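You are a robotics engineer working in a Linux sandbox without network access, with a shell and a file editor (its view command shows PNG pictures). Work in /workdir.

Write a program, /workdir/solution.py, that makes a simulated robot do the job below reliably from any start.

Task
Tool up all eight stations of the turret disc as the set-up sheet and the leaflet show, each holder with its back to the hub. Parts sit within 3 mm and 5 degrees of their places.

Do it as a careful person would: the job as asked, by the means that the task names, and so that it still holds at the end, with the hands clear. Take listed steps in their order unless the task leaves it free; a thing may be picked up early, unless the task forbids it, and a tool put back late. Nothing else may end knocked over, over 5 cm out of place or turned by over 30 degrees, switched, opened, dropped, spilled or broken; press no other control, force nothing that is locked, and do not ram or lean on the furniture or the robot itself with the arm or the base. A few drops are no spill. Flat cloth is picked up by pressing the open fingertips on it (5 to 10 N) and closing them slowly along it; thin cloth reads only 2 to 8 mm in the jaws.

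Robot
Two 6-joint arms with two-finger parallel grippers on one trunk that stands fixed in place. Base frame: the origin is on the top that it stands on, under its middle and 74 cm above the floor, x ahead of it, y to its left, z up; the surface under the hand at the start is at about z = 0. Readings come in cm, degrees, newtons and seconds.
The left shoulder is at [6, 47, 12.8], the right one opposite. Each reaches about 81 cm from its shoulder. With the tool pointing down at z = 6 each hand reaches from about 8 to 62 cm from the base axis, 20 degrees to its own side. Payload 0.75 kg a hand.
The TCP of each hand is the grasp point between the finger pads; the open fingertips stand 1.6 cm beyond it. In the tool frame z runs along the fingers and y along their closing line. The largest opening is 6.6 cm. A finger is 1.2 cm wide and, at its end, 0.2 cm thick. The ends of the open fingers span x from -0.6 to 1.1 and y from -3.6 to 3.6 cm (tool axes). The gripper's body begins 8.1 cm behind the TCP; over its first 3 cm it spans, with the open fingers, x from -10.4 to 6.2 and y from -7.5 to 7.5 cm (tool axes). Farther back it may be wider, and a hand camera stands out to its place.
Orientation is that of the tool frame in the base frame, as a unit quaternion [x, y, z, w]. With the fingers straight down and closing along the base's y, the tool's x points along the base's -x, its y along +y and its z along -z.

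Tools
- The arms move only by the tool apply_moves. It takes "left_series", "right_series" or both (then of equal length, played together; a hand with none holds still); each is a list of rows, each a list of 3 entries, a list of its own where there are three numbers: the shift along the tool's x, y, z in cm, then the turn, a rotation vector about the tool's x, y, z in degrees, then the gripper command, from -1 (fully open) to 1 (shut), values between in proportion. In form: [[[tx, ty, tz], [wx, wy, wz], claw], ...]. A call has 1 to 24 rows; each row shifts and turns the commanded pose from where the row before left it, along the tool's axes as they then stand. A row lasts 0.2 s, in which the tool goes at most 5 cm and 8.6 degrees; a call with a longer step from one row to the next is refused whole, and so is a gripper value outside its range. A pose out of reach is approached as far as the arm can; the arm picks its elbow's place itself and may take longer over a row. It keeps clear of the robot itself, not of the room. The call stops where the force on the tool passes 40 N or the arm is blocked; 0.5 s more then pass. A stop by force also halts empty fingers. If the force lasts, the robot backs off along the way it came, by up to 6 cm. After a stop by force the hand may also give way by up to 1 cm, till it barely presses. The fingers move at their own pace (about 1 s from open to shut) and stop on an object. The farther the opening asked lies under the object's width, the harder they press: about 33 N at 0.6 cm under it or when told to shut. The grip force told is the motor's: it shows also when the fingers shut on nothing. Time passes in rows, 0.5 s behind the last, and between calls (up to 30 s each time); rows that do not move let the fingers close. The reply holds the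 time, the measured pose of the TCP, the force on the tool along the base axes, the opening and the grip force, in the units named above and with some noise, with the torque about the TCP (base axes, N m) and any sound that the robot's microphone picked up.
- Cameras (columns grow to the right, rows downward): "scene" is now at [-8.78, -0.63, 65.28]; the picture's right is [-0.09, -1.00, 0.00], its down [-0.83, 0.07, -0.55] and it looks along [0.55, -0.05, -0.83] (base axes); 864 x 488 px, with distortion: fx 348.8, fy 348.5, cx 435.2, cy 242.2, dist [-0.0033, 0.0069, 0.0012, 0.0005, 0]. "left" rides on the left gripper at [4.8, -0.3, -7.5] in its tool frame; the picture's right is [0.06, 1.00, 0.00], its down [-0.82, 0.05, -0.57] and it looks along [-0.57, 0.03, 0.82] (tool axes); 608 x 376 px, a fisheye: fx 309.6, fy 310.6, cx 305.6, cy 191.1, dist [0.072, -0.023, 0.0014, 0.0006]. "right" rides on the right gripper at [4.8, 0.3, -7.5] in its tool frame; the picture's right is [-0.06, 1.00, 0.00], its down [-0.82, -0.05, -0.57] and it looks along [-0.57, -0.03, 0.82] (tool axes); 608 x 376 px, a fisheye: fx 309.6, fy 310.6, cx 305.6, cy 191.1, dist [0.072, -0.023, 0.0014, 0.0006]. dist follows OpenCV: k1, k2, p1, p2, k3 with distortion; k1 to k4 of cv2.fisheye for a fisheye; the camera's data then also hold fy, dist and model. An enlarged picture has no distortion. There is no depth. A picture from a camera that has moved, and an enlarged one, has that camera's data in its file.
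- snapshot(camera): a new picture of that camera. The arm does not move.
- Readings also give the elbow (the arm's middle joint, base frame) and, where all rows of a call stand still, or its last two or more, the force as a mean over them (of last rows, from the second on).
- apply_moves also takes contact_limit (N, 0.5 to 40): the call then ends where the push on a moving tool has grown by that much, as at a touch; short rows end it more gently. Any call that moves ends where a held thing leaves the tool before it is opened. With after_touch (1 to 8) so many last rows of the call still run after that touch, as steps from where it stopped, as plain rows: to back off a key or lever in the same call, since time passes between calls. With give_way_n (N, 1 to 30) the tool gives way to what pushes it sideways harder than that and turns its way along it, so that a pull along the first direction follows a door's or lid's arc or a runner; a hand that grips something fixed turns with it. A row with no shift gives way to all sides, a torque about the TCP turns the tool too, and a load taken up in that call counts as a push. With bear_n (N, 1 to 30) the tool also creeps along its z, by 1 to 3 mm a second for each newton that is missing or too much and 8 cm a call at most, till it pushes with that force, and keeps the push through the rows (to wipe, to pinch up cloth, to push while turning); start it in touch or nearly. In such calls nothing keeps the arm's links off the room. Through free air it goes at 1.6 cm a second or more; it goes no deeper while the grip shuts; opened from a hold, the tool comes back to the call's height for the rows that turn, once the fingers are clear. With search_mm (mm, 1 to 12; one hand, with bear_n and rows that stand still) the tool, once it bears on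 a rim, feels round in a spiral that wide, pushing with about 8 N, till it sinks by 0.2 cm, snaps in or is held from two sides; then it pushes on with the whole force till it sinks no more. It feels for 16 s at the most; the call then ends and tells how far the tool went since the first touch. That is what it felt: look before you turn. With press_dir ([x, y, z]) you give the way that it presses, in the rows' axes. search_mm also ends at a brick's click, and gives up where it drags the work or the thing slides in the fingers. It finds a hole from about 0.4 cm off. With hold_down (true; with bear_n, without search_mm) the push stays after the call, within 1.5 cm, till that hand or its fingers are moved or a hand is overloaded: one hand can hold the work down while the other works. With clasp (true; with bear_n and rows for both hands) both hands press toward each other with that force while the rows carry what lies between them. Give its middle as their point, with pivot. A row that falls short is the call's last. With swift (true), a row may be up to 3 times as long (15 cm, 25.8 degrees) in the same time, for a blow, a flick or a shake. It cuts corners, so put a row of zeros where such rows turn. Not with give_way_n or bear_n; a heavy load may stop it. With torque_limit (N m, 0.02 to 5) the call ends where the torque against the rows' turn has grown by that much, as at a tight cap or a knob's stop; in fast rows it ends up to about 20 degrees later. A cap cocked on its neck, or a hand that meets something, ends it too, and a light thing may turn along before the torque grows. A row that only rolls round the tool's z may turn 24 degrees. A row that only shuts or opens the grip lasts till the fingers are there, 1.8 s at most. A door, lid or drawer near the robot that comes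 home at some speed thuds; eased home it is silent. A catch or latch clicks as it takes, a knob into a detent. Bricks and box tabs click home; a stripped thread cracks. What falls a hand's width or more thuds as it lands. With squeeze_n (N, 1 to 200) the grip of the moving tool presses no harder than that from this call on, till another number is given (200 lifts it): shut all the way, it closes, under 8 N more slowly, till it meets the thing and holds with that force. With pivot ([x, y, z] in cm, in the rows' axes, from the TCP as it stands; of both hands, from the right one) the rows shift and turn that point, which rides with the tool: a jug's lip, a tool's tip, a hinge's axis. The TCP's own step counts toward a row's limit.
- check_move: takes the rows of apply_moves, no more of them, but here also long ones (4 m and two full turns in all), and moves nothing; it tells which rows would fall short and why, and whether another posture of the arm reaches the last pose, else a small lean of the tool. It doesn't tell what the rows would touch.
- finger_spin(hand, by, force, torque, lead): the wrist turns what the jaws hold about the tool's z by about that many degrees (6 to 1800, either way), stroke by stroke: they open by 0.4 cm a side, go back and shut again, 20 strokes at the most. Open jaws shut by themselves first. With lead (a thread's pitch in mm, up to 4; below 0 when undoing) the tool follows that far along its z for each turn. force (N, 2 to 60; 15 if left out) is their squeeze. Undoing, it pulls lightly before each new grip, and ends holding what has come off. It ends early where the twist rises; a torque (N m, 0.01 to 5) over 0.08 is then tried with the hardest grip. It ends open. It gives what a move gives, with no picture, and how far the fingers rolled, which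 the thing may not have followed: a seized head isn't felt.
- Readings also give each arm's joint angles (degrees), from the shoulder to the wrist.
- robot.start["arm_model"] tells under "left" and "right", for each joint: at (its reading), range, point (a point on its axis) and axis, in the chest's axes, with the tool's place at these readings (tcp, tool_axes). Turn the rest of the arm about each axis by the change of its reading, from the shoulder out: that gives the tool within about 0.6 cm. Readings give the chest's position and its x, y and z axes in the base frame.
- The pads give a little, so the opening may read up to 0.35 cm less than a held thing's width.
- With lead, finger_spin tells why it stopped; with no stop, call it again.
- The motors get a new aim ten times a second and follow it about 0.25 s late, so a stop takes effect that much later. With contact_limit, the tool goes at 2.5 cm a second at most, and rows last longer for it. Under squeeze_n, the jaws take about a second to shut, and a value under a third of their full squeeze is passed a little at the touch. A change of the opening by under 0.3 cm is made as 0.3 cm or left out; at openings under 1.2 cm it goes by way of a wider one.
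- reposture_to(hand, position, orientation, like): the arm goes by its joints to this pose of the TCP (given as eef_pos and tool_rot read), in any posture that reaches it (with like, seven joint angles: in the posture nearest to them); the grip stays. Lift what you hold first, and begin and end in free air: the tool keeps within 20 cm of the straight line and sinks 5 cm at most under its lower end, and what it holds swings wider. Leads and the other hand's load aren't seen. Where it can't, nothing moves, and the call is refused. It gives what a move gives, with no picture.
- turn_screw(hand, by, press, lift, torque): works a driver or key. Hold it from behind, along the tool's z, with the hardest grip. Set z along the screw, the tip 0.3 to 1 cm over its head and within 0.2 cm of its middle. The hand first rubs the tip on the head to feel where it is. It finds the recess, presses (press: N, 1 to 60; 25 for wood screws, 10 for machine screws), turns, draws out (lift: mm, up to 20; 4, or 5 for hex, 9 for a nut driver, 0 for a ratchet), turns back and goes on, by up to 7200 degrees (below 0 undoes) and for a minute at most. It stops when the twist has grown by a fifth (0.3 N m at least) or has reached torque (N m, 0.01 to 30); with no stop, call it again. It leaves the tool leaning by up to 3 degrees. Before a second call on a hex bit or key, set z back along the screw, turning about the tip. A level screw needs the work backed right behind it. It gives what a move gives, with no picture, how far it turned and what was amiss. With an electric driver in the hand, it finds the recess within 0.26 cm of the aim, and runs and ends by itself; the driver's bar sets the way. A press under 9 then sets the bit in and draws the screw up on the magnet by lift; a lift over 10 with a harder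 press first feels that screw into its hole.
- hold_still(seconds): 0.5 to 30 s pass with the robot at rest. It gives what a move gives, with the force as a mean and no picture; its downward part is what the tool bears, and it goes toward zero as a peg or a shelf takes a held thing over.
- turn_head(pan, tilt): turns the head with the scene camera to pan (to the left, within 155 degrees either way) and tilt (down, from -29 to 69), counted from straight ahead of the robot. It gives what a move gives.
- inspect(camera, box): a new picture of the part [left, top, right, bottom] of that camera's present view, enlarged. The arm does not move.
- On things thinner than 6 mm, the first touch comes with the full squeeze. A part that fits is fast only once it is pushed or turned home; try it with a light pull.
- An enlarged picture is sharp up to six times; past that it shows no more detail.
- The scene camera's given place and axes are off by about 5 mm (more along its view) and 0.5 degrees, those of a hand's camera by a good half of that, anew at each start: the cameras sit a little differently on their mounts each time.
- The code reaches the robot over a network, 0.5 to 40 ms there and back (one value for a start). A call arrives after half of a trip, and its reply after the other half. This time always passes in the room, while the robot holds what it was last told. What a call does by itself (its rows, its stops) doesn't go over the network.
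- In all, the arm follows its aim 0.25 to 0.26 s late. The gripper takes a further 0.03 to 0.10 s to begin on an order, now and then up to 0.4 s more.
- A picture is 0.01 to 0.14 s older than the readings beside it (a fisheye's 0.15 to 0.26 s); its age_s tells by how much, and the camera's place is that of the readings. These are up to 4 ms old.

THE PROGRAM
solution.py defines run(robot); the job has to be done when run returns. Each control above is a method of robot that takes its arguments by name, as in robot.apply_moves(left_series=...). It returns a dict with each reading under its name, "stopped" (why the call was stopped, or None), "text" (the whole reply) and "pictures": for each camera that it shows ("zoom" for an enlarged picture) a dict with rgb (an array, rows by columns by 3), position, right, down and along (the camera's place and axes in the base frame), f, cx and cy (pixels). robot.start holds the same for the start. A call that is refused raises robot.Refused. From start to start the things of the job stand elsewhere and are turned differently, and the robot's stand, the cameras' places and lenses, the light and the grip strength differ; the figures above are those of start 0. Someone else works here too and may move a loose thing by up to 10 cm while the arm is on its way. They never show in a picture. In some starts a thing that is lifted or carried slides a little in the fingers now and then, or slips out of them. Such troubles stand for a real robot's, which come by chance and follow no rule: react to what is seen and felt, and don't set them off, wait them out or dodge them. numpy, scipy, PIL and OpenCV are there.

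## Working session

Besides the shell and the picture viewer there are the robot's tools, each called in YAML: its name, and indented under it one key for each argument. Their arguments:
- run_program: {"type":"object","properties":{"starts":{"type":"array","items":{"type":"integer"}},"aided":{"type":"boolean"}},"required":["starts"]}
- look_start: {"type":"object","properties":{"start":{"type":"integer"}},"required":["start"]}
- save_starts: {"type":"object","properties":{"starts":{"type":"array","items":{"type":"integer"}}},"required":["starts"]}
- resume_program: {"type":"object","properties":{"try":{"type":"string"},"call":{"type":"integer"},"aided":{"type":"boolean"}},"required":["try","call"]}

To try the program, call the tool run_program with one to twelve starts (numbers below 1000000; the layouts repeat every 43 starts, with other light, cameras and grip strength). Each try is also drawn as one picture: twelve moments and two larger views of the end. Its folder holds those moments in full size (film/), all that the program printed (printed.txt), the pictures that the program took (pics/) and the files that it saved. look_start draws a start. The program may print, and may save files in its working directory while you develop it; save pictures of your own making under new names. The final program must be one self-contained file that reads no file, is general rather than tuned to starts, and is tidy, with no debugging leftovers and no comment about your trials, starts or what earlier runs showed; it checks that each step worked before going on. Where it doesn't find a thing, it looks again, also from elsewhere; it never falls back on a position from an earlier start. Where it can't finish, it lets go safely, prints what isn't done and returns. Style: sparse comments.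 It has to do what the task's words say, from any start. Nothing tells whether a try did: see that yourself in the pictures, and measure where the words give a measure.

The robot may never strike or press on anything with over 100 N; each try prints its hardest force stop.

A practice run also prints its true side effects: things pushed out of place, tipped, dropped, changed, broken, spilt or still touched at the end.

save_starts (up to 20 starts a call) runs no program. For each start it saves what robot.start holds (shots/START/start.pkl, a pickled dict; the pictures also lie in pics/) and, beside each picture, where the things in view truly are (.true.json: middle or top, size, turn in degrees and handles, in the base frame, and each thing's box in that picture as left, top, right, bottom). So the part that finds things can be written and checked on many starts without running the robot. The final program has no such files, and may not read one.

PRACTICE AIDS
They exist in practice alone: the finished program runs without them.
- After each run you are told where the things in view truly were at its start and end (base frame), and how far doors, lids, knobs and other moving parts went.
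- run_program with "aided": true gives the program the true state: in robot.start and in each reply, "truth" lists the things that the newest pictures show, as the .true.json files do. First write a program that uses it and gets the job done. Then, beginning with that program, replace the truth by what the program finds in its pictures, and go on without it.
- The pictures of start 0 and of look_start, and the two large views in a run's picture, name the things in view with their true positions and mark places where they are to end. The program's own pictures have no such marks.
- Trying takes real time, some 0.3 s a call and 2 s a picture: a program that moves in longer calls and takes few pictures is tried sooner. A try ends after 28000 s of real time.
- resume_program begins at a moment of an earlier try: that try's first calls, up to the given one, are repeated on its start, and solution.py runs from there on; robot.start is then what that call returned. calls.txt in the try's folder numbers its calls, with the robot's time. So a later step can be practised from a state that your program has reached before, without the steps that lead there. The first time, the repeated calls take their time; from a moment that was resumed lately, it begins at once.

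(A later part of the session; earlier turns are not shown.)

```bash
cd /workdir; cat src/c_arm.py src/e_cell.py
```

```text
# ---------------------------------------------------------------- the arms

UPPER_ARM, FOREARM, HAND = np.array([5.955, 0, 30.0]), 30.0, 19.97
MAX_GAP = 6.6
TABLE_GIVE = 0.2  # the fingertips may come this much nearer to the table than to other things
TOOL_IN_WRIST = ry(np.pi / 2)


def chain(q):
    """The elbow, the wrist, the forearm's axes and the tool's pose, from the shoulder."""
    upper = rz(q[..., 0]) @ ry(q[..., 1])
    elbow = upper @ UPPER_ARM
    fore = upper @ ry(q[..., 2] - np.pi / 2)
    wrist = elbow + FOREARM * fore[..., 0]
    R = fore @ rx(q[..., 3]) @ ry(q[..., 4]) @ rx(q[..., 5]) @ TOOL_IN_WRIST
    return elbow, wrist, fore, pose(R, wrist + HAND * R[..., 2])


def joints_for(T):
    """The inverse of chain, with the elbow up and the wrist bent; NaN where out of reach."""
    w = T[..., :3, 3] - HAND * T[..., :3, 2]
    waist, r, z = np.arctan2(w[..., 1], w[..., 0]), np.hypot(w[..., 0], w[..., 1]), w[..., 2]
    upper, d = norm(UPPER_ARM), np.hypot(r, z)
    with np.errstate(invalid="ignore"):
        rise = np.arctan2(z, r) + np.arccos((upper ** 2 + d ** 2 - FOREARM ** 2) / (2 * upper * d))
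    shoulder = np.arctan2(UPPER_ARM[2], UPPER_ARM[0]) - rise
    pitch = -np.arctan2(z - upper * np.sin(rise), r - upper * np.cos(rise))
    M = (rz(waist) @ ry(pitch)).swapaxes(-1, -2) @ T[..., :3, :3] @ TOOL_IN_WRIST.T
    return np.stack([waist, shoulder, pitch - shoulder + np.pi / 2, np.arctan2(M[..., 1, 0], -M[..., 2, 0]),
                     np.arccos(M[..., 0, 0].clip(-1, 1)), np.arctan2(M[..., 0, 1], M[..., 0, 2])], -1)


def gravity(q, at_elbow=9.4, at_wrist=3.9, at_hand=8.8, reach=9):
    """The torque on each joint, in N m, of these weights in N: by default, roughly the arm's own."""
    elbow, wrist, fore, T = chain(q)
    upper = (at_elbow + at_wrist + at_hand) * elbow
    hand = at_hand * reach * T[..., :3, 2]
    lower = (at_wrist + at_hand) * (wrist - elbow) + hand
    moments = np.stack([0 * hand, upper + lower, lower, hand, hand, 0 * hand], -2)
    axes = np.stack([fore[..., 1]] * 3 + [fore[..., 0]] + [(fore @ rx(q[..., 3]))[..., 1]] * 2, -2)
    return (moments[..., 0] * axes[..., 1] - moments[..., 1] * axes[..., 0]) / 100


def camera_pose(picture):
    R = np.column_stack([picture["right"], picture["down"], picture["along"]])
    return pose(Rotation.from_matrix(R).as_matrix(), picture["position"])


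def segment_distance(P, a, b):
    d, P = (b - a)[:, None], P - a[:, None]
    t = ((P * d).sum(-1) / (d * d).sum(-1)).clip(0, 1)
    return norm(P - t[..., None] * d, axis=-1).min(1)


class Lag:
    """Learns how far each joint stays behind its command: by sag, by friction against its last way, by a burden."""

    def __init__(self):
        self.weights = rad([[0, 0, 0.17, 0, 0], [0, -0.15, 0.33, 0.055, -0.24], [0, -0.12, 0.33, 0.03, -0.22],
                            [0, -0.35, 0.17, 0, -1.05], [0, -0.2, 0.2, 0, -0.8], [0, 0, 0.14, 0, 0]])
        self.cov = np.tile(np.diag(rad([0.3, 0.08, 0.1, 0.03, 0.04]) ** 2), (6, 1, 1))
        self.rest, self.rest_at = np.zeros(6), np.zeros(6)

    @staticmethod
    def terms(q, way, burden):
        own = gravity(q)
        return np.stack([np.ones_like(own), own, way, way * np.abs(own), gravity(q, 0, 0, burden, HAND)], -1)

    def local(self, q):
        """What the model left unexplained at the last stop; it holds only nearby."""
        return self.rest * np.exp(-np.abs(q - self.rest_at).sum(-1, keepdims=True) / 0.4)

    def __call__(self, q, way, burden):
        return (self.terms(q, way, burden) * self.weights).sum(-1) + self.local(q)

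    def learn(self, q, way, burden, lag, travel):
        expected = self(q, way, burden)
        self.cov[:, 0, 0] += rad(0.02) ** 2 + rad(0.1) ** 2 * min(travel, 1)
        for j, terms in enumerate(self.terms(q, way, burden)):
            miss = lag[j] - terms @ self.weights[j]
            spread = self.cov[j] @ terms
            total = terms @ spread + rad(0.12) ** 2 + miss ** 2 / 9
            self.weights[j] += spread * miss / total
            self.cov[j] -= np.outer(spread, spread) / total
        modelled = self(q, way, burden) - self.local(q)
        self.rest, self.rest_at = (0.2 * expected + 0.8 * lag - modelled).clip(-rad(0.5), rad(0.5)), q


class Arm:
    # The error model: joint offsets, joint flex under load, the base's shift, the camera's shift and turn.
    ERROR_SPREAD = np.r_[rad([5] * 6), rad([0.01, 0.3, 0.5, 1, 1, 0.01]), [0.7] * 3, [0.35] * 3, rad([0.4] * 3)]

    def __init__(self, robot, name):
        self.robot, self.name, self.side = robot, name, 1 if name == "left" else -1
        self.shoulder = robot.start["chest position"] + np.array(robot.start["arm_model"][name]["point"][1])
        self.limits = rad([[-76.7, 62] if self.side > 0 else [-62, 76.7], [-80, 66], [24, 163],
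                           [-165, 165], [14, 118], [-168, 168]])
        self.error, self.lag, self.way = np.zeros(21), Lag(), np.zeros(6)
        self.load, self.grip, self.width, self.in_doubt = None, None, None, False
        self.claw, self.failed = -1.0, []
        self.read(robot.start)
        self.aim = self.nominal(self.q)
        self.lens = {key: value for key, value in robot.start["pictures"][name].items() if key != "rgb"}
        self.size = np.array(robot.start["pictures"][name]["rgb"].shape[1::-1])
        self.mount = inv(self.aim) @ camera_pose(self.lens)

    def read(self, reply):
        R = Rotation.from_quat(reply[self.name + "_tool_rot"]).as_matrix()
        self.q = joints_for(pose(R, reply[self.name + "_eef_pos"] - self.shoulder))
        self.gap, self.angles = reply[self.name + "_finger_gap"], list(reply[self.name + "_joint angles"])
        self.force = np.r_[reply[self.name + "_wrist_force"], reply[self.name + "_moment"]]

    def nominal(self, q):
        return shift(self.shoulder) @ chain(q)[3]

    def tool(self, q=None, error=None):
        """Where the tool truly is at these joint readings."""
        q, e = self.q if q is None else q, self.error if error is None else error
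        return shift(e[12:15]) @ self.nominal(q + e[:6] + e[6:12] * gravity(q))

    def camera(self, q=None, error=None):
        return self.tool(q, error) @ twist((self.error if error is None else error)[15:]) @ self.mount

    def solve(self, T, slack=0.0):
        """The joint readings that truly put the tool at T; NaN where it can't get there."""
        q = joints_for(shift(-self.shoulder - self.error[12:15]) @ T) - self.error[:6]
        q = q - self.error[6:12] * gravity(q)
        q = (q + np.pi) % (2 * np.pi) - np.pi
        within = q.clip(*self.limits.T)
        return np.where((np.abs(q - within) <= slack).all(-1, keepdims=True), within, np.nan)

    def bodies(self, q=None, gap=None):
        """The gripper and the two links, as things."""
        q = self.q if q is None else q
        elbow, wrist, fore, _ = chain(q)
        upper = np.column_stack([unit(elbow), fore[:, 1], np.cross(unit(elbow), fore[:, 1])])
        return [Thing(gripper_shape(self.gap if gap is None else gap), self.tool(q)),
                Thing(LINK, pose(upper, self.shoulder)), Thing(LINK, pose(fore, self.shoulder + elbow))]

    def clearance(self, q, things, gap, load=None):
        """The room left at each posture: to the things, the table and the arm itself. load: (shape, its grip)."""
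        T, hand = self.tool(q), gripper_shape(gap)
        elbow, wrist, _, nominal = chain(q)
        room = np.full(len(q), FAR)
        for shape, poses in [(hand, T)] + ([(load[0], T @ inv(load[1]))] if load else []):
            room = np.minimum(room, (poses[:, 2, :3] @ shape.skin.T).min(1) + poses[:, 2, 3] + TABLE_GIVE)
            for thing in things:
                room = np.minimum(room, clearance(shape, poses, thing.shape, thing.T))
        t = np.linspace(0, 1, 7)[:, None]
        links = self.shoulder + np.concatenate([(elbow[:, None] * t)[:, 4:], (elbow + 0)[:, None] * (1 - t)
                                                + wrist[:, None] * t], 1)
        for thing in things:
            if move(thing.T, thing.shape.mid)[2] + thing.shape.radius > 12:
                room = np.minimum(room, thing.shape.distance(move(inv(thing.T), links), FAR + 4).min(1) - 4)
        P = move(nominal, hand.skin[hand.skin[:, 2] > -15.5][::2])
        own = np.min([np.maximum(np.hypot(P[..., 0], P[..., 1]) - 10.7, P[..., 2] + 5.3).min(1),
                      segment_distance(P, 0 * elbow, elbow) - 6,
                      segment_distance(P, elbow, wrist + 0.15 * (elbow - wrist)) - 3], 0)
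        return np.where(own > 0, room, np.minimum(room, own))

    def rows(self, aims):
        steps = untwist(inv(np.concatenate([self.aim[None], aims[:-1]])) @ aims)
        return [[d[:3].tolist(), deg(d[3:]).tolist(), self.claw] for d in steps]

    def allowed(self, path):
        """Asks the robot whether it can follow this path."""
        path = self.paced([self.q, *path], 3.5)
        path = path[np.linspace(0, len(path) - 1, min(24, len(path))).astype(int)]
        try:
            reply = self.robot.check_move(**{self.name + "_series": self.rows(self.nominal(path))})
        except self.robot.Refused:
            return True
        dbg.when("fall short" in reply["text"], "   check_move:", reply["text"][:150])
        return "fall short" not in reply["text"]

    def paced(self, path, speed):
        """One posture a row along the path, at up to that many cm a row, easing in and out."""
        path = np.array(path)
        dense = np.vstack([path[:1]] + [np.linspace(a, b, int(np.abs(b - a).max() / 0.03) + 2)[1:]
                                        for a, b in zip(path, path[1:])])
        T = self.nominal(dense)
        d = untwist(inv(T[:-1]) @ T[1:])
        done = np.r_[0, np.cumsum(np.maximum(norm(d[:, :3], axis=1) / speed, norm(d[:, 3:], axis=1) / rad(7)) + 1e-9)]
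        count = int(done[-1] + min(done[-1], 2.3)) + 1
        ease = np.minimum(np.minimum(np.arange(count), np.arange(count)[::-1]) * 0.35 + 0.25, 1)
        at = np.cumsum(ease) / ease.sum() * done[-1]
        return np.stack([np.interp(at, done, joint) for joint in dense.T], 1)

    def send(self, aims):
        for first in range(0, len(aims), 24):
            batch = aims[first:first + 24]
            try:
                reply = self.robot.apply_moves(**{self.name + "_series": self.rows(batch)})
            except self.robot.Refused as refusal:
                raise Trouble(f"a move of the {self.name} arm was refused: {refusal}") from refusal
            self.read(reply)
            self.aim = batch[-1]
            short = [key for key in reply if "out of reach" in key]
            if reply["stopped"] or short:
                dbg("   STOP", self.name, deg(self.q).round(1), reply["text"][:900])
                self.aim, self.way = self.nominal(self.q), np.zeros(6)
                raise Trouble(f"the {self.name} arm stopped: {reply['stopped'] or reply[short[0]]}")

    def follow(self, path, speed=3.5, free=True, lift=0.0):
        """Goes through these postures, commanding beyond each by the lag that is to be expected.

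        free: nothing is touched on the way. lift: the tool is to pull up with so many newtons besides.
        """
        start, path = self.q, self.paced([self.q, *path], speed)
        ways, turned = [], start
        for q in path:
            moved = np.abs(q - turned) > rad([0.04, 0.04, 0.04, 0.1, 0.1, 0.15])
            self.way, turned = np.where(moved, np.sign(q - turned), self.way), np.where(moved, q, turned)
            ways.append(self.way)
        burden = lift + (self.load.kind.weight if self.load else 0)
        commands = path + self.lag(path, np.array(ways), burden)
        aims = [self.aim]
        for T in self.nominal(commands):
            d = untwist(inv(aims[-1]) @ T)
            parts = int(max(norm(d[:3]) / 4.9, norm(d[3:]) / rad(8.5))) + 1
            aims += [aims[-1] @ twist(d * k / parts) for k in range(1, parts + 1)]
        self.send(np.array(aims[1:] + aims[-1:]))
        dbg.data("follow", self.name, start, path[-1], commands[-1], self.way, self.q, self.force, free, burden, dbg.n)
        if free:
            self.lag.learn(self.q, self.way, burden, commands[-1] - self.q, np.abs(self.q - start).sum())

    def line(self, *poses, speed=1.0, free=True, lift=0.0):
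        """Moves the tool straight from each of the poses to the next."""
        dense = []
        for A, B in zip((self.tool(), *poses), poses):
            d = untwist(inv(A) @ B)
            dense += list(A @ twist(np.linspace(0, 1, int(norm(d[:3])) + 2)[1:, None] * d))
        q = self.solve(np.array(dense), slack=rad(0.8))
        if np.isnan(q[-1, 0]) or np.abs(q[-1] - self.q).max() > 1.5:
            dbg("   no line", self.name, deg(self.q).round(1), deg(joints_for(shift(-self.shoulder) @ B)).round(1), d)
            raise Trouble(f"the {self.name} arm can't go on in a straight line")
        self.follow(q[~np.isnan(q[:, 0])], speed, free, lift)

    def glide(self, T, away, steps, point=np.zeros(3)):
        """Nears T in short steps, each of which corrects the last. Returns by how much the point misses its place."""
        for step in steps:
            self.line(shift(step * away) @ T)
            miss = move(self.tool(), point) - move(T, point) - step * away
            dbg("   glide", step, miss, deg(untwist(self.tool() @ inv(T))[3:]))
            if step < steps[0] and norm(miss) > (1.0 if self.load else 0.5):
                raise Trouble(f"something is in the way of the {self.name} hand")
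        return miss

    def slide(self, T, way, mouth):
        """Slides the load up or down its hole to T; where it sticks, with a push and a wobble. Returns the way left."""
        tip = move(inv(self.grip), -self.load.kind.depth * Z)
        push, left = 0, (T - self.tool())[:3, 3] @ way
        for _ in range(16):
            inside = mouth[2] - move(self.tool(), tip)[2] > 0.4
            if left < 0.1 or push > (16 if inside and left > 0.4 else 8):
                break
            poses = [shift(-max(left - (0.3 if push else 0.7), 0) * way) @ T]
            if push and inside and left > 0.4:
                weak = unit(T[:3, 1] * [1, 1, 0])
                poses = (turned(poses[0], mouth, weak, (1 + push / 4, -1 - push / 4))
                         + turned(poses[0], mouth, np.cross(weak, Z), (push / 8, -push / 8)) + poses)
            self.line(*poses, speed=0.35 if push else 1.0, free=False, lift=push * way[2])
            left, before = (T - self.tool())[:3, 3] @ way, left
            dbg("   slide", push, len(poses), (self.tool() - T)[:3, 3], deg(untwist(self.tool() @ inv(T))[3:]), self.force[:3])
            push = push + 4 if before - left < 0.2 else push if before - left < 0.5 else max(push - 4, 0)
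        return left

    def relax(self):
        self.way = np.zeros(6)
        self.follow([self.q], free=False)

    def jaws(self, gap):
        self.claw = float(np.clip(1 - 2 * gap / MAX_GAP, -1, 1))
        self.send(self.aim[None])
< truncated lines 277-399 >
...sorted(itertools.product(outs, ins), key=lambda via: length([start, *via, goal]))[1:30]:
            if free(a, b):
                return [a, b, goal]
        for attempt in range(60):
            via = (start + goal) / 2 + self.rng.normal(size=6) * [0.4, 0.3, 0.3, 0.5, 0.4, 0.8] - [0, 0.4, 0, 0, 0, 0]
            via = via.clip(*arm.limits.T)
            a, b = outs[self.rng.integers(len(outs))], ins[self.rng.integers(len(ins))]
            if arm.clearance(via[None], things, gap, load)[0] > ROOM and free(a, via) and free(via, b):
                return [a, via, b, goal]
        return None

    def travel(self, arm, goal, but=()):
        load = arm.load and (arm.load.shape, arm.grip)
        path = self.route(arm, arm.q, goal, self.obstacles(arm, but), arm.gap, load)
        if path is None or not arm.allowed(path):
            dbg("   no way", arm.name, path is None, deg(arm.q).round(), deg(goal).round())
            return False
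        arm.follow(path, 3.0 if load else 4.0)
        return True

    def park(self, arm):
        postures = [rad([waist * arm.side, -38, 105, 0, 75, 0]) for waist in (10, -10, 30)]
        return any(np.abs(q - arm.q).max() < 0.1 for q in postures) or any(self.travel(arm, q) for q in postures)

    def back_off(self, arm):
        """Takes the hand out of a tight place: upward with a load, or else along its fingers."""
        load, T = arm.load and (arm.load.shape, arm.grip), arm.tool()
        if arm.clearance(arm.q[None], self.obstacles(arm), arm.gap, load)[0] < 1:
            arm.line(shift(LIFT * Z if load else -APPROACH * T[:3, 2]) @ T, free=False)

    def viewpoints(self, arm, targets, distance, tilt=(0, 40), heading=(-180, 180), count=600):
        """Random postures that look at the targets, with the directions in which they look."""
        targets = np.atleast_2d(targets)[self.rng.integers(len(np.atleast_2d(targets)), size=count)]
        draw = [rad(self.rng.uniform(*limits, count)) for limits in (heading, tilt, (-180, 180))]
        R = rz(draw[0]) @ ry(np.pi - draw[1]) @ rz(draw[2])
        eye = targets - R[:, :, 2] * self.rng.uniform(*distance, (count, 1))
        q = arm.solve(pose(R @ rx(-LOOK_ABOVE_CENTRE), eye) @ inv(arm.mount))
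        ok = ~np.isnan(q[:, 0])
        return q[ok], eye[ok], targets[ok]

    def go_and_look(self, arm, options, cost, radius, but=()):
        """Goes to the cheapest viewpoint that is free and has the target in sight."""
        q, eyes, targets = options
        cost = cost + 0.25 * (np.abs(q - arm.q) * [2, 2, 1.5, 1, 1, 1]).max(1)
        things, load = self.obstacles(arm), arm.load and (arm.load.shape, arm.grip)
        tries = 0
        for i in np.argsort(cost)[:120]:
            if arm.clearance(q[i:i + 1], things, arm.gap, load)[0] < ROOM + 0.3:
                continue
            if any(t.shape.hides(move(inv(t.T), eyes[i]), move(inv(t.T), targets[i:i + 1]))[0]
                   for t in self.scene(but) + self.other(arm).bodies()):
                continue
            if self.travel(arm, q[i]):
                return self.look(arm, targets[i], radius)
            tries += 1
            if tries == 6:
                break
        raise Trouble(f"the {arm.name} arm finds no place to look from")

    def look_closely(self, arm, part):
        """A view of the part from somewhere new, slanting down on it."""
        options = self.viewpoints(arm, part.centre, (15, 23), (25, 55), count=1200)
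        alike = (unit(options[1] - part.centre) @ unit(arm.camera()[:3, 3] - part.centre)).clip(0.8)
        return self.go_and_look(arm, options, 5 * alike + self.rng.uniform(0, 0.3, len(alike)), 9, [part])

    def look(self, arm, target, radius):
        view = arm.look(target, radius)
        view.others = self.other(arm).bodies()
        return view

    # ------------------------------------------------------------ calibrating on the disc and the racks

    def sight(self, view, name, span=0.0, turns=(0,), heights=(0,)):
        """Looks for a fixture near where it is expected, and notes where the camera sees it."""
        thing = self.fixed[name]
        things = [part for part in self.scene() if isinstance(part, Part)]
        starts = [thing.T]
        if span:
            poses = [shift(z * Z) @ thing.T @ pose(rz(rad(a))) for a in turns for z in heights]
            starts = [T for _, T in search([view], thing.shape, poses, grid(span, span, 0.5), things)[:4]]
        spread = [2, 2, 2, 0.15, 0.15, 0.15] if span else [0.4, 0.4, 0.4, 0.02, 0.02, 0.02]
        reaches = (20, 14, 9, 5, 3, 3) if span else (9, 6, 4, 3)
        fit = max((Fit([view], thing.shape, T, spread, things, view.T, reaches) for T in starts), key=lambda f: f.score)
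        dbg("  sight", name, round(fit.score, 2), fit.count, untwist(inv(thing.T) @ fit.T).round(3))
        if fit.score < 0.3 or fit.count < 70:
            return None
        doubt = 4 * np.linalg.inv(fit.information + np.eye(6)) + np.diag(np.square([0.07] * 3 + [0.002] * 3))
        self.sightings.append((view.arm, view.q, name, inv(view.T) @ fit.T, np.linalg.cholesky(np.linalg.inv(doubt)).T))
        return fit.T

    def calibrate(self):
        """Fits both arms' errors and the fixtures' places to all sightings."""
        names = sorted({s[2] for s in self.sightings})
        groups = [[np.array(column) for column in zip(*((q, names.index(name), seen, root)
                                                        for a, q, name, seen, root in self.sightings if a is arm))]
                  for arm in self.arms]

        def places(x):
            x = x[42:].reshape(-1, 3)
            return pose(rz(x[:, 2]), x * [1, 1, 0])

        def misses(x):
            out = [x[:42] / np.tile(Arm.ERROR_SPREAD, 2)]
            for arm, error, group in zip(self.arms, (x[:21], x[21:42]), groups):
                if group:
                    q, which, seen, root = group
                    d = untwist(inv(arm.camera(q, error)) @ places(x)[which] @ inv(seen))
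                    r = (root @ d[..., None])[..., 0]
                    out.append((r / (1 + (r * r).sum(1, keepdims=True) / 20) ** 0.25).ravel())
            return np.concatenate(out)

        x = np.concatenate([arm.error for arm in self.arms]
                           + [[*self.fixed[n].T[:2, 3], yaw_of(self.fixed[n].T)] for n in names])
        x = least_squares(misses, x, method="lm", max_nfev=700).x
        self.arms[0].error, self.arms[1].error = x[:21], x[21:42]
        for name, T in zip(names, places(x)):
            self.fixed[name].T = T
        dbg("  cal rms", np.sqrt(np.mean(misses(x)[42:] ** 2)).round(2), x[42:].round(2))

    def face_station_one(self, view):
        """Turns the disc's frame so that its -x lies where the red triangle points."""
        disc = self.fixed["disc"]
        P = grid(1.8, 1.8, 0.1) + HUB_TOP * Z
        sides = np.roll(TRIANGLE, 1, 0) - TRIANGLE
        inside = (np.cross(sides[:, None], P - TRIANGLE[:, None])[..., 2] > 0).all(0)
        match = []
        for k in range(8):
            c = view.sample(view.log, move(disc.T @ pose(rz(k * np.pi / 4)), P)) / 4000
            match.append(np.corrcoef(c[:, 0] - c[:, 2], inside)[0, 1])
        dbg("  triangle", np.round(match, 2))
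        if not max(match) > 0.8:
            return False
        turned = pose(rz(np.argmax(match) * np.pi / 4))
        disc.T = disc.T @ turned
        self.sightings = [(a, q, n, seen @ turned if n == "disc" else seen, root) for a, q, n, seen, root in self.sightings]
        return True

    def study_disc(self, arm):
        """Looks at the disc from postures as unlike as can be, which brings out the arm's errors."""
        seen = []
        for _ in range(12):
            first = "disc" not in self.fixed
            target = np.array([34.0, 0, 9]) if first else move(self.fixed["disc"].T, 9 * Z)
            options = self.viewpoints(arm, target, (30, 38) if not seen else (23, 33), (0, 30 if not seen else 45))
            if seen:
                cost = -np.min([norm((options[0] - q) * [2, 2, 1.5, 1.3, 1.3, 0.7], axis=1) for q in seen], 0)
            else:
                cost = 2 * norm(unit(options[1] - target)[:, :2], axis=1)
            view = self.go_and_look(arm, options, cost, 30 if not seen else 18)
            if first:
                self.fixed["disc"] = Thing(DISC, shift(target * [1, 1, 0]))
            if seen:
                T = self.sight(view, "disc", 6 if len(seen) < 3 else 3, range(-10, 11, 5), (-1.2, 0, 1.2))
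            else:
                T = self.sight(view, "disc", 18 if first else 9, range(-20, 21, 5), (-3, -1.5, 0, 1.5, 3))
            if T is None:
                if first:
                    del self.fixed["disc"]
                continue
            if first:
                self.fixed["disc"].T = flat(*T[:2, 3], yaw_of(T))
            seen.append(view.q)
            self.calibrate()
            view.place()
            if len(seen) >= 5 and (arm is self.arms[1] or self.face_station_one(view)):
                return
        raise Trouble("the disc was not found")

    def find_rack(self, arm, name, shape, beside):
        guess = flat(*(self.fixed["disc"].T[:2, 3] + beside), 0)
        for attempt in range(4):
            target = move(guess, 9 * Z)
            options = self.viewpoints(arm, target, (24, 32), (0, 30))
            view = self.go_and_look(arm, options, self.rng.uniform(0, 0.3, len(options[0])), 20 + 3 * attempt)
            self.fixed[name] = Thing(shape, guess)
            T = self.sight(view, name, 6 + 4 * attempt, range(-10 - 10 * attempt, 11 + 10 * attempt, 5))
            if T is not None:
                self.fixed[name].T = flat(*T[:2, 3], yaw_of(T))
                self.calibrate()
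                return view
            del self.fixed[name]
        raise Trouble(f"the {name} was not found")

    def find_stand(self, arm, views):
        """Finds the leaflet's or the sheet's stand behind the rack, by the border of its paper."""
        x, y = self.fixed["disc"].T[:2, 3] + [28, 32 * arm.side]
        poses = [flat(x, y + dy, rad(yaw)) for yaw in range(-20, 21, 2) for dy in range(-16, 17, 8)]
        border = STAND.marks[:, :3]
        outward = 0.45 * unit(np.cross(STAND.marks[:, 3:6], [-26.5, 0, 9.65]))
        outward *= np.sign(((border - border.mean(0)) * outward).sum(1))[:, None]

        def contrast(T):
            inner, outer = move(T, border - outward), move(T, border + outward)
            seen = np.array([view.visible(inner, self.scene()) & view.visible(outer, self.scene()) for view in views])
            step = np.array([(view.sample(view.log, inner) / 480 - view.sample(view.log, outer) / 480).mean(1)
                             for view in views])
            return ((step.clip(-1, 1) * seen).sum(0) / seen.sum(0).clip(1)).sum()

        for attempt in range(3):
            for heading in ((-35, -10), (10, 35)):
                options = self.viewpoints(arm, [50, 30 * arm.side, 15], (36, 46), (45, 70), heading, 1500)
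                views.append(self.go_and_look(arm, options, self.rng.uniform(0, 0.2, len(options[0])), 44))
            found = search(views, STAND, poses, grid(9, 4, 0.4), self.scene(), 0.15)[:16]
            T = max(found, key=lambda item: item[0] + 1.5 * contrast(item[1]))[1]
            fit = Fit(views, STAND, T, [1, 1, 0.1, 0.005, 0.005, 0.05], self.scene(), reaches=(8, 5, 3))
            dbg("  stand", round(fit.score, 2), fit.count, round(contrast(fit.T)), fit.T[:2, 3], dbg.true("leaflet", "set-up sheet"))
            if fit.score > 0.22 and contrast(fit.T) > 15:
                self.fixed[arm.name + " stand"] = Thing(STAND, flat(*fit.T[:2, 3], yaw_of(fit.T)))
                return
        raise Trouble("a stand behind the racks was not found")

    def learn_table_tone(self, arm, views):
        P = self.table_spots() * [1, 1, 0] + 0.1 * Z
        arm.table_tone = np.median(np.vstack([view.sample(view.tones(), P[view.visible(P, self.scene())])
                                              for view in views]), 0)

    def table_spots(self):
        """Points a little above the table and the fixtures, where a part may lie."""
        P = grid(27, 60, 3) + [29, 0, 2]
        for name, top in (("disc", HUB_TOP), ("holder rack", RACK_TOP), ("tool rack", RACK_TOP)):
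            if name in self.fixed:
                thing = self.fixed[name]
                P[thing.shape.distance(move(inv(thing.T), P * [1, 1, 0] + 3.2 * Z)) < 0, 2] = top + 2
        for thing in self.fixed.values():
            P = P[thing.shape.distance(move(inv(thing.T), P)) > 0.8]
        return P

    def survey(self, arm, spots, views, most=9):
        """Adds views until each of the spots has been seen well twice."""
        def well(eyes):
            rays = spots - eyes[:, None]
            return (norm(rays, axis=2) < 44) & (unit(rays)[..., 2] < -0.55)

        def seen_in(view):
            return well(view.T[None, :3, 3])[0] & view.visible(spots, self.scene())

        times = sum((seen_in(view) * 1 for view in views), np.zeros(len(spots)))
        for _ in range(most):
            want = np.choose(times.clip(0, 2).astype(int), [3, 1, 0])
            if not want.any():
                break
            q, eyes, targets = options = self.viewpoints(arm, spots[want > 0], (27, 36), (0, 42), count=1200)
            ahead = (unit(spots - eyes[:, None]) * unit(targets - eyes)[:, None]).sum(2) > np.cos(rad(27))
            gain = (ahead & well(eyes)) @ want
            if not len(gain) or gain.max() < 5:
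                break
            try:
                view = self.go_and_look(arm, options, -2 * gain / gain.max(), 22)
            except Trouble:
                break
            views.append(view)
            times += seen_in(view)
            dbg("  survey", arm.name, gain.max(), np.bincount(times.clip(0, 2).astype(int)))
            for name in FIXTURES:
                if name in self.fixed and view.visible(move(self.fixed[name].T, [[0, 0, 8]]))[0]:
                    self.sight(view, name, 1.5)

    def set_up(self):
        """Calibrates both arms, finds the fixtures and returns views of the whole table."""
        for arm in self.arms:
            arm.sync()
            arm.jaws(1.0)
        self.park(self.arms[1])
        views = []
        for arm, rack in zip(self.arms, (("holder rack", HOLDER_RACK, (-2, 29)), ("tool rack", TOOL_RACK, (-3, -31)))):
            self.study_disc(arm)
            self.walls = [Thing(WALL, flat(0, self.fixed["disc"].T[1, 3] + y, 0)) for y in (-91, 91)]
            own, spots = [self.find_rack(arm, *rack)], self.table_spots()
            self.survey(arm, spots[spots[:, 1] * arm.side >= 0], own)
            self.calibrate()
            for view in own:
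                view.place()
            self.find_stand(arm, list(own))
            self.learn_table_tone(arm, own)
            self.park(arm)
            views += own
        for view in views:
            view.place()
        self.unknown = []
        return views
```

```bash
cd /workdir; sed -n 270,300p src/c_arm.py; sed -n 1,105p src/e_cell.py
```

```text
    def relax(self):
        self.way = np.zeros(6)
        self.follow([self.q], free=False)

    def jaws(self, gap):
        self.claw = float(np.clip(1 - 2 * gap / MAX_GAP, -1, 1))
        self.send(self.aim[None])

    def sync(self):
        """Commands the present pose outright, so that the rows count from a known pose."""
        self.way = np.zeros(6)
        T = self.nominal(self.q + self.lag(self.q, self.way, 0))
        try:
            self.read(self.robot.reposture_to(hand=self.name, position=T[:3, 3].tolist(), like=self.angles,
                                              orientation=Rotation.from_matrix(T[:3, :3]).as_quat().tolist()))
        except self.robot.Refused:
            dbg("   sync refused")
            return
        self.aim = T

    def look(self, target, radius):
        """An enlarged picture of the ball of that radius round the target."""
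        p = move(inv(self.camera()), target)
        angle, k = np.arctan2(np.hypot(*p[:2]), p[2]), self.lens["dist"]
        bent = angle * (1 + sum(k[i] * angle ** (2 * i + 2) for i in range(4)))
        centre = self.lens["f"] * bent * unit(p[:2]) + [self.lens["cx"], self.lens["cy"]]
        centre = centre.clip(20, self.size - 20)
        half = np.minimum(self.lens["f"] * np.arctan(radius / norm(p)), np.minimum(centre, self.size - centre))
        box = np.r_[centre - half, centre + half].astype(int).tolist()
        return View(self.robot.inspect(camera=self.name, box=box)["pictures"]["zoom"], self, norm(p))


# ---------------------------------------------------------------- the cell: moving about and finding the fixtures

LOOK_ABOVE_CENTRE = rad(22)
ROOM = 2.0  # kept on the way between places
APPROACH, LIFT = 4.5, 4.6
FIXTURES = ("disc", "holder rack", "tool rack")


class Cell:
    def __init__(self, robot):
        self.robot, self.rng = robot, np.random.default_rng(0)
        self.arms = [Arm(robot, "left"), Arm(robot, "right")]
        self.fixed = {"post": Thing(HEAD_POST, pose())}
        self.fixed.update({arm.name: Thing(ARM_BASE, flat(*arm.shoulder[:2], 0)) for arm in self.arms})
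        self.unknown = [Thing(block(12, 56, -62, 62, 0, 14), pose()), Thing(block(-2, 12, -35, 35, 0, 9), pose())]
        self.unknown += [Thing(STAND, flat(55, y, 0)) for y in (-42, 0, 42)]
        self.walls = [Thing(WALL, flat(0, y, 0)) for y in (-81, 81)]
        self.parts = [Part(kind) for kind, numbers in STEPS for _ in numbers]
        self.stacks = {number: [] for number in range(1, 9)}
        self.sightings = []

    def other(self, arm):
        return self.arms[arm is self.arms[0]]

    def scene(self, but=()):
        """All that is known to stand on the table."""
        return list(self.fixed.values()) + [p for p in self.parts if p not in but and p.T is not None and not p.arm]

    def seat(self, number):
        stack = self.stacks[number]
        return stack[-1].T @ stack[-1].kind.mouth if stack else self.fixed["disc"].T @ station(number)

    def table_area(self):
        return self.fixed["disc"].T[:3, 3] - 6 * X, (32, 60)

    def on_table(self, P):
        return (np.abs(P - self.fixed["disc"].T[:3, 3])[:, :2] < [38, 62]).all(1)

    def top_at(self, place):
        for name, top in (("disc", DISC_TOP), ("holder rack", RACK_TOP), ("tool rack", RACK_TOP)):
            thing = self.fixed.get(name)
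            if thing and thing.shape.distance(move(inv(thing.T), [[*place[:2], 3.2]]))[0] < 0:
                return top
        return 0.0

    def holes(self, kind):
        """Where such a part's frame lies in each of the racks' holes that take it."""
        holders, tools = self.fixed["holder rack"].T, self.fixed["tool rack"].T
        if kind.is_drill:
            return [move(tools, [x, y, 0.4 + kind.depth]) for x, y, radius in DRILL_HOLES
                    if 0 < radius - kind.shank < 0.3]
        return [move(T, [x, y, RACK_TOP]) for T, holes in ((holders, HOLDER_HOLES), (tools, TOOL_HOLES))
                for x, y, radius in holes if 0.1 < radius - kind.shank < 0.3]

    def obstacles(self, arm, but=(), alone=False):
        things, other = self.scene(but) + self.unknown + self.walls, self.other(arm)
        if not alone:
            things += other.bodies()
            if other.load and other.load not in but:
                things.append(Thing(other.load.shape, other.tool() @ inv(other.grip)))
        return things

    # ------------------------------------------------------------ moving

    def route(self, arm, start, goal, things, gap, load):
        """Postures that lead from start to goal through free room, or None."""
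        ends = np.array([start, goal])
        end_room, end_place = arm.clearance(ends, things, gap, load), arm.tool(ends)[:, :3, 3]

        def free(a, b):
            T = arm.tool(np.linspace(a, b, 5))
            sweep = norm(np.diff(move(T, [[0, 0, 4], [-10, 0, -12], [0, 7, -9]]), axis=0), axis=2).max(1).sum()
            q = np.linspace(a, b, int(sweep / 1.5) + 2)
            for some in (q[2::5], q):
                if len(some):
                    away = norm(arm.tool(some)[:, None, :3, 3] - end_place, axis=2)
                    needed = (np.minimum(0.8 * end_room, end_room - 0.1) + 0.2 * away).min(1).clip(None, ROOM)
                    if (arm.clearance(some, things, gap, load) < needed).any():
                        return False
            return True

        def ways_out(q):
            yield q
            T = arm.tool(q)
            inward = unit((arm.shoulder - T[:3, 3]) * [1, 1, 0])
            for step in (3 * Z, 7 * Z, -6 * T[:3, 2], 7 * Z + 5 * inward, 13 * Z, 12 * Z + 10 * inward,
                         8 * Z - 8 * inward, 20 * Z + 8 * inward):
                via = arm.solve(shift(step) @ T)
                if not np.isnan(via[0]) and np.abs(via - q).max() < 1.2 and free(q, via):
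                    yield via

        def length(path):
            return (np.abs(np.diff(path, axis=0)) * [3, 3, 2, 1, 1, 0.7]).max(1).sum()

        if free(start, goal):
            return [goal]
        outs, ins = list(ways_out(start)), list(ways_out(goal))
        for a, b in sorted(itertools.product(outs, ins), key=lambda via: length([start, *via, goal]))[1:30]:
            if free(a, b):
                return [a, b, goal]
        for attempt in range(60):
            via = (start + goal) / 2 + self.rng.normal(size=6) * [0.4, 0.3, 0.3, 0.5, 0.4, 0.8] - [0, 0.4, 0, 0, 0, 0]
            via = via.clip(*arm.limits.T)
```

```bash
cd /workdir; cat src/g_planner.py
```

```text
# ---------------------------------------------------------------- choosing grasps

HOVER = 1.5  # of a shank's end over its hole
WIDE, NARROW = 1.7, 0.9  # by how much the jaws open beyond the part
TIGHT = 0.25  # the least room for a hand at a part
PASSING_COST, PARKING_COST, NO_PLAN = 3.0, 4.0, 100.0
SKEWS = [pose(rx(rad(a)) @ rz(rad(b))) for a in (0, -14, 14) for b in (0, -18, 18)]

# A part at T in the arm's grip, which is that one of its kind's grasps. The hand comes with that opening, and
# turned from the grip by the skew: the closing jaws then square the part up.
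Hold = collections.namedtuple("Hold", "cost arm number grip width T opening skew", defaults=(None, None, SKEWS[0]))
Meeting = collections.namedtuple("Meeting", "q hold")
# From the first hold the part goes to the meeting, if there is one, or else into one of the goal's places.
Plan = collections.namedtuple("Plan", "cost first meeting goal")


def strain(arm, q, weight):
    """The cost of postures: near a limit, a stretched elbow, a straight wrist, a hard-worked shoulder; inf for NaN."""
    spare = np.minimum(q - arm.limits[:, 0], arm.limits[:, 1] - q).min(-1)
    effort = (gravity(q) + gravity(q, 0, 0, 1.45 * weight, HAND))[..., 1]
    cost = (((rad(55) - q[..., 2]).clip(0) / rad(25)) ** 2 + ((rad(32) - q[..., 4]).clip(0) / rad(20)) ** 2
            + ((rad(5) - spare).clip(0) / rad(4)) ** 2 + 0.6 * (effort - 11.5).clip(0) ** 2
            + 8 * (effort - 13).clip(0) ** 2)
    for failed in arm.failed:
        cost = cost + 4 * (np.abs(q - failed).max(-1) < rad(6))
    return np.where((spare > rad(0.7)) & (effort < 14), cost, np.inf)


def access(arm, poses, grasps, weight, things, way_out, spares, tight=TIGHT):
    """The cost of each grasp on a part at each of the poses, from free air and back; and the opening to use."""
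    tools = poses[:, None] @ grasps.grips
    lean = np.arccos(-tools[..., 2, 2].clip(-1, 1))
    costs, openings = np.full(lean.shape, np.inf), np.zeros(lean.shape)
    i, j = np.nonzero(lean < rad(80))
    tools, widths = tools[i, j], grasps.widths[j]
    q, back, out = (arm.solve(T) for T in (tools, tools @ shift(-APPROACH * Z), shift(way_out) @ tools))
    sight = np.arccos(unit(tools[:, :3, :3] @ arm.mount[:3, 3])[:, 2])
    cost = (grasps.costs[j] + strain(arm, q, weight) + 0.3 * (strain(arm, back, 0) + strain(arm, out, weight))
            + 0.5 * (lean[i, j] / rad(45)) ** 2 + 0.3 * (sight / rad(60)) ** 2)
    smooth = np.isfinite(cost) & (np.maximum(np.abs(back - q), np.abs(out - q)).max(-1) < 0.6)
    for width, spare in itertools.product(set(widths), spares):
        k = np.nonzero(smooth & (widths == width) & (costs[i, j] > cost + 0.6))[0]
        room = np.full(len(k), FAR)
        for goal, share, gap in ((q, 0, width + spare), (back, 0.4, width + spare), (back, 1, width + spare),
                                 (out, 0.4, width), (out, 1, width)):
            if len(k):
                room = np.minimum(room, arm.clearance(q[k] + share * (goal - q)[k], things, gap))
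                k, room = k[room > tight], room[room > tight]
        total = cost[k] + 2.5 * (0.9 - room).clip(0) + 0.7 * (spares[0] - spare)
        better = total < costs[i[k], j[k]]
        k = k[better]
        costs[i[k], j[k]], openings[i[k], j[k]] = total[better], width + spare
    return costs, openings


def blindness(arm, kind, grips):
    """The cost of grips from which the hand's camera sees a round part end-on, or the hole under a part not at all."""
    seen = inv(grips @ arm.mount)
    ray = unit(move(seen, -(kind.depth + HOVER) * Z))
    end_on = rad(26) - np.arccos(np.abs((ray * seen[:, :3, 2]).sum(1)))
    aside = np.abs(np.arctan2(ray[:, 1], ray[:, 2])) - rad(27)
    return np.minimum((kind.is_round + kind.is_drill) * (end_on.clip(0) / rad(14)) ** 2 + (aside.clip(0) / rad(8)) ** 2, 6)


class Goal:
    """Places into which a part may be put, and what each grasp costs there. station: None away from the disc."""

    def __init__(self, cell, part, places, station=None):
        self.cell, self.part, self.station = cell, part, station
        self.poses = (np.reshape(places, (-1, 1, 4, 4)) @ part.kind.spins).reshape(-1, 4, 4)
        self.onward = np.zeros(len(self.poses))

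    def costs(self):
        return {arm: self.access(arm, self.poses, self.part.kind.grasps) for arm in self.cell.arms}

    def access(self, arm, poses, grasps, tight=TIGHT):
        kind, things = self.part.kind, self.cell.obstacles(arm, [self.part], alone=True)
        costs, _ = access(arm, shift(0.25 * Z) @ poses, grasps, kind.weight, things, (kind.depth + HOVER) * Z, (NARROW,), tight)
        return costs + blindness(arm, kind, grasps.grips)

    def as_held(self, arm, poses):
        return self.access(arm, poses, Grasps(arm.grip[None], np.array([arm.width]), np.zeros(1)), 0.05)[:, 0]

    def to_go(self):
        return {arm: (costs + self.onward[:, None]).min(0, initial=np.inf) for arm, costs in self.costs.items()}

    def best_for(self, arm):
        """The cost and the pose of the best place for the part as that arm holds it."""
        costs = self.as_held(arm, self.poses) + self.onward
        return (costs.min(), self.poses[costs.argmin()]) if len(costs) else (np.inf, None)

    def leading_to(self, goal):
        """Counts these places as stops on the way to the other goal."""
        to_go, spins = goal.to_go(), len(self.part.kind.spins)
        onward = np.min([(costs + to_go[arm]).min(1) for arm, costs in self.costs.items()], 0)
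        self.onward = PARKING_COST + onward.reshape(-1, spins).min(1).repeat(spins)
        return self


class Planner:
    def __init__(self, cell):
        self.cell = cell

    def way_out(self, part):
        """Straight up, unless something hangs over the part."""
        things = self.cell.scene([part])
        ways = [Z] + [unit(Z + slope * rz(rad(a))[:, 0]) for slope in (0.5, 1.2, 3) for a in range(0, 360, 30)]
        poses = shift(np.array(ways)[:, None] * np.linspace(0, LIFT, 8)[:, None]) @ part.T
        room = np.min([clearance(part.shape, poses.reshape(-1, 4, 4), t.shape, t.T) for t in things], 0).reshape(-1, 8)
        if room[0, 0] < -0.7:
            return LIFT * Z
        margin = (room[:, 1:].min(1) - min(0.25, room[0, 0] - 0.1)).clip(None, 0)
        return LIFT * ways[margin.argmax()]

    def picks(self, part, also=()):
        """The holds that can be had on the part, the cheapest first; skewed ones too, where none is easy."""
        if part.arm:
            return [Hold(0, part.arm, None, part.arm.grip, part.arm.width)]
        (grips, widths, extra), poses, way_out, holds = part.kind.grasps, part.T @ part.kind.spins, self.way_out(part), []
        for skew in SKEWS:
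            plain = skew is SKEWS[0]
            for arm in self.cell.arms:
                things = self.cell.obstacles(arm, [part], alone=True) + list(also)
                costs, openings = access(arm, poses, Grasps(grips @ skew, widths, extra + 2.5 * (not plain)),
                                         part.kind.weight, things, way_out, (WIDE, NARROW) if plain else (WIDE,))
                holds += [Hold(costs[i, j], arm, j, grips[j], widths[j], poses[i], openings[i, j], skew)
                          for j, i in enumerate(costs.argmin(0)) if costs[i, j] < np.inf]
            if plain and any(hold.cost < 4.5 for hold in holds):
                break
        return sorted(holds, key=lambda hold: hold.cost)[:150]

    def hemmed_in(self, part):
        """Whether the holders that are yet to go in before this part would keep the hands from it."""
        disc, kinds = self.cell.fixed["disc"].T, [kind for kind, _ in STEPS]
        coming = [Thing(kind.shape, disc @ station(number)) for kind, numbers in STEPS[:2] for number in numbers
                  if not self.cell.stacks[number] and kinds.index(kind) <= kinds.index(part.kind)]
        if not any(norm(thing.T[:3, 3] - part.centre) < 15 for thing in coming):
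            return False
        now, later = (min([hold.cost for hold in self.picks(part, also)], default=NO_PLAN) for also in ([], coming))
        return later > now + 3

    def parking(self, part):
        """The racks' free holes that take the part."""
        others = [p for p in self.cell.parts if p is not part and p.T is not None and not p.arm]
        yaws = range(0, 360, 360 if part.kind.is_round else 30)
        places = np.array([pose(rz(rad(yaw)), hole) for hole in self.cell.holes(part.kind) for yaw in yaws])
        room = np.min([clearance(part.shape, places, p.shape, p.T) for p in others], 0)
        return Goal(self.cell, part, places[room > 0.8])

    def bare_spot(self, arm):
        """Where the hand, pointing down, can lay its load on the table however that hangs; and a pose over that."""
        reach = norm(move(inv(arm.grip), arm.load.shape.skin), axis=1).max()
        spots = grid(15, 48, 3) + self.cell.table_area()[0] + 1.9 * Z
        room = np.min([t.shape.distance(move(inv(t.T), spots), 20) for t in self.cell.scene()], 0)
        low = pose(rz(rad(np.arange(0, 360, 45)))[:, None] @ ry(np.pi), spots)
        high = shift((reach + 0.5) * Z) @ low
        q = arm.solve(low)
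        cost = (strain(arm, q, 7) + strain(arm, arm.solve(high), 7) + (reach + 4 - room).clip(0)
                + q[..., 0] ** 2 + 0.1 * np.abs(q[..., 5] - arm.q[5]))
        i = np.unravel_index(np.nanargmin(cost), cost.shape)
        return low[i], high[i]

    @staticmethod
    def partners(kind, grip, width, wanted):
        """The wanted grasps that another hand can take beside this one: their numbers, grips and room."""
        found = []
        for other in set(kind.grasps.widths[wanted]):
            numbers = np.nonzero(wanted & (kind.grasps.widths == other))[0]
            grips = (kind.spins[::2, None] @ kind.grasps.grips[numbers]).reshape(-1, 4, 4)
            numbers = np.tile(numbers, len(kind.spins[::2]))
            room = np.where(grips[:, :3, 2] @ grip[:3, 2] < 0.5, FAR, 0)
            for coming, going, spare, own_spare in ((0, 0, 1.2, 0), (0, 0, 0, NARROW), (2, 0, 1.2, 0), (0, 2, 0, NARROW)):
                ok = room > 0.35
                room[ok] = np.minimum(room[ok], clearance(gripper_shape(other + spare), grips[ok] @ shift(-coming * Z),
                                                          gripper_shape(width + own_spare), grip @ shift(-going * Z)))
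            found += [entry for entry in zip(numbers, grips, room) if entry[2] > 0.35]
        return found

    @functools.lru_cache(None)
    def meeting_places(self, arm):
        rng, count = self.cell.rng, 12000
        places = rng.uniform([12, -16, 11], [38, 16, 26], (count, 3))
        tools = pose(Rotation.from_quat(rng.normal(size=(count, 4))).as_matrix(), places)
        q = arm.solve(tools)
        over_disc = (15 - norm(places[:, :2] - self.cell.fixed["disc"].T[:2, 3], axis=1)).clip(0, 5)
        cost = strain(arm, q, 7) + 0.06 * (places[:, 2] - 11) + 0.08 * over_disc
        q, cost = q[cost < 2], cost[cost < 2]
        free = arm.clearance(q, self.cell.obstacles(arm, alone=True), 4.0) > ROOM
        return q[free], cost[free]

    def offers(self, kind, hold):
        """Postures in which the hold's arm may offer the part, the part's poses there, and the costs.

        Its weight is not to turn the part in the fingers, there or on the way.
        """
        arm = hold.arm
        q, cost = self.meeting_places(arm)
        start = arm.q if hold.T is None else arm.solve(hold.T @ hold.grip @ hold.skew)
        tools = arm.tool(start + np.linspace(0, 1, 5)[:, None, None] * (q - start))
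        torque = kind.weight / 100 * np.abs(np.cross(move(inv(hold.grip), kind.balance), tools[..., 2, :3])[..., 1])
        excess = (torque[-1] - 0.06).clip(0) + (torque.max(0) - torque[0].clip(0.06)).clip(0)
        return q, tools[-1] @ inv(hold.grip), cost + (30 if kind.is_by_shank(hold.width) else 10) * excess

    def meeting(self, kind, hold, offers, number, grip):
        """The best of the offers for the other arm to take the part with that grip."""
        giver, taker, width = hold.arm, self.cell.other(hold.arm), kind.grasps.widths[number]
        q, parts, cost = offers
        at, back = taker.solve(parts @ grip), taker.solve(parts @ grip @ shift(-APPROACH * Z))
        cost = cost + strain(taker, at, 7) + 0.3 * strain(taker, back, 0)
        cost = np.where(np.abs(at - back).max(1) < 0.5, cost, np.inf)
        for i in np.argsort(cost)[:12]:
            if cost[i] > 4:
                break
            away = giver.solve(giver.tool(q[i]) @ shift(-APPROACH * Z))
            if not np.abs(away - q[i]).max() < 0.5:
                continue
            rooms = (giver.clearance(np.array([q[i], away]), self.cell.obstacles(giver, alone=True), hold.width,
                                     (kind.shape, hold.grip)),
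                     taker.clearance(np.array([at[i], back[i]]),
                                     self.cell.obstacles(taker, alone=True) + giver.bodies(q[i])[1:], width + 1.2))
            if np.min(rooms) > ROOM:
                return Meeting(q[i], Hold(cost[i], taker, number, grip, width, parts[i], width + 1.2))
        return None

    def by_passing(self, kind, holds, to_go, best):
        """The best plan, or a cheaper one whose second step passes the part to the other hand."""
        for hold in holds:
            rest = hold.cost + PASSING_COST + to_go[self.cell.other(hold.arm)]
            options = [(rest[number] + 2 * max(0, 1 - room), number, grip) for number, grip, room
                       in self.partners(kind, hold.grip, hold.width, rest < best.cost - 0.6)]
            offers = options and self.offers(kind, hold)
            for cost, number, grip in sorted(options, key=lambda option: option[0])[:8]:
                meeting = self.meeting(kind, hold, offers, number, grip) if cost < best.cost - 0.6 else None
                if meeting and cost + meeting.hold.cost < best.cost:
                    best = Plan(cost + meeting.hold.cost, hold, meeting, None)
        return best

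    def by_passing_twice(self, kind, holds, to_go, best):
        before = {}
        for arm, costs in to_go.items():
            least = before[self.cell.other(arm)] = np.full(len(costs), np.inf)
            for last in np.argsort(costs)[:6]:
                cost = costs[last] + PASSING_COST + 1 + kind.grasps.costs
                for number, _, room in self.partners(kind, kind.grasps.grips[last], kind.grasps.widths[last], cost < least):
                    least[number] = min(least[number], cost[number] + 2 * max(0, 1 - room))
        return self.by_passing(kind, holds[:20], before, best)

    def toward(self, part, holds, goal, best):
        to_go = goal.to_go()
        for hold in holds:
            cost = goal.best_for(hold.arm)[0] if part.arm else hold.cost + to_go[hold.arm][hold.number]
            if cost < best.cost:
                best = Plan(cost, hold, None, goal)
        return self.by_passing(part.kind, holds, to_go, best)

    def plan(self, part, holds, goal):
        """How to get the part from one of the holds to the goal: directly, from hand to hand, or by way of a rack."""
        best = self.toward(part, holds, goal, Plan(NO_PLAN, None, None, None))
        if holds and best.cost > 3 * PASSING_COST:
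            best = self.by_passing_twice(part.kind, holds, goal.to_go(), best)
        if holds and best.cost > 3 * PARKING_COST and goal.station:
            best = self.toward(part, holds, self.parking(part).leading_to(goal), best)
        return best

    def choose(self, parts, seats):
        """The part and the station to deal with first, in the cheapest allotment of the parts to the seats."""
        holds = {part: self.picks(part) for part in parts}
        goals = {number: Goal(self.cell, parts[0], seat, number) for number, seat in seats.items()}
        costs = {(part, number): self.plan(part, holds[part], goals[number]).cost for part in parts for number in seats}
        dbg("  costs", list(seats), [[round(float(costs[p, n]), 1) for n in seats] for p in parts])
        pairs = min((list(zip(parts, numbers)) for numbers in itertools.permutations(seats, len(parts))),
                    key=lambda pairs: sum(map(costs.get, pairs)))
        return min(pairs, key=lambda pair: (not pair[0].arm, costs[pair]))
```

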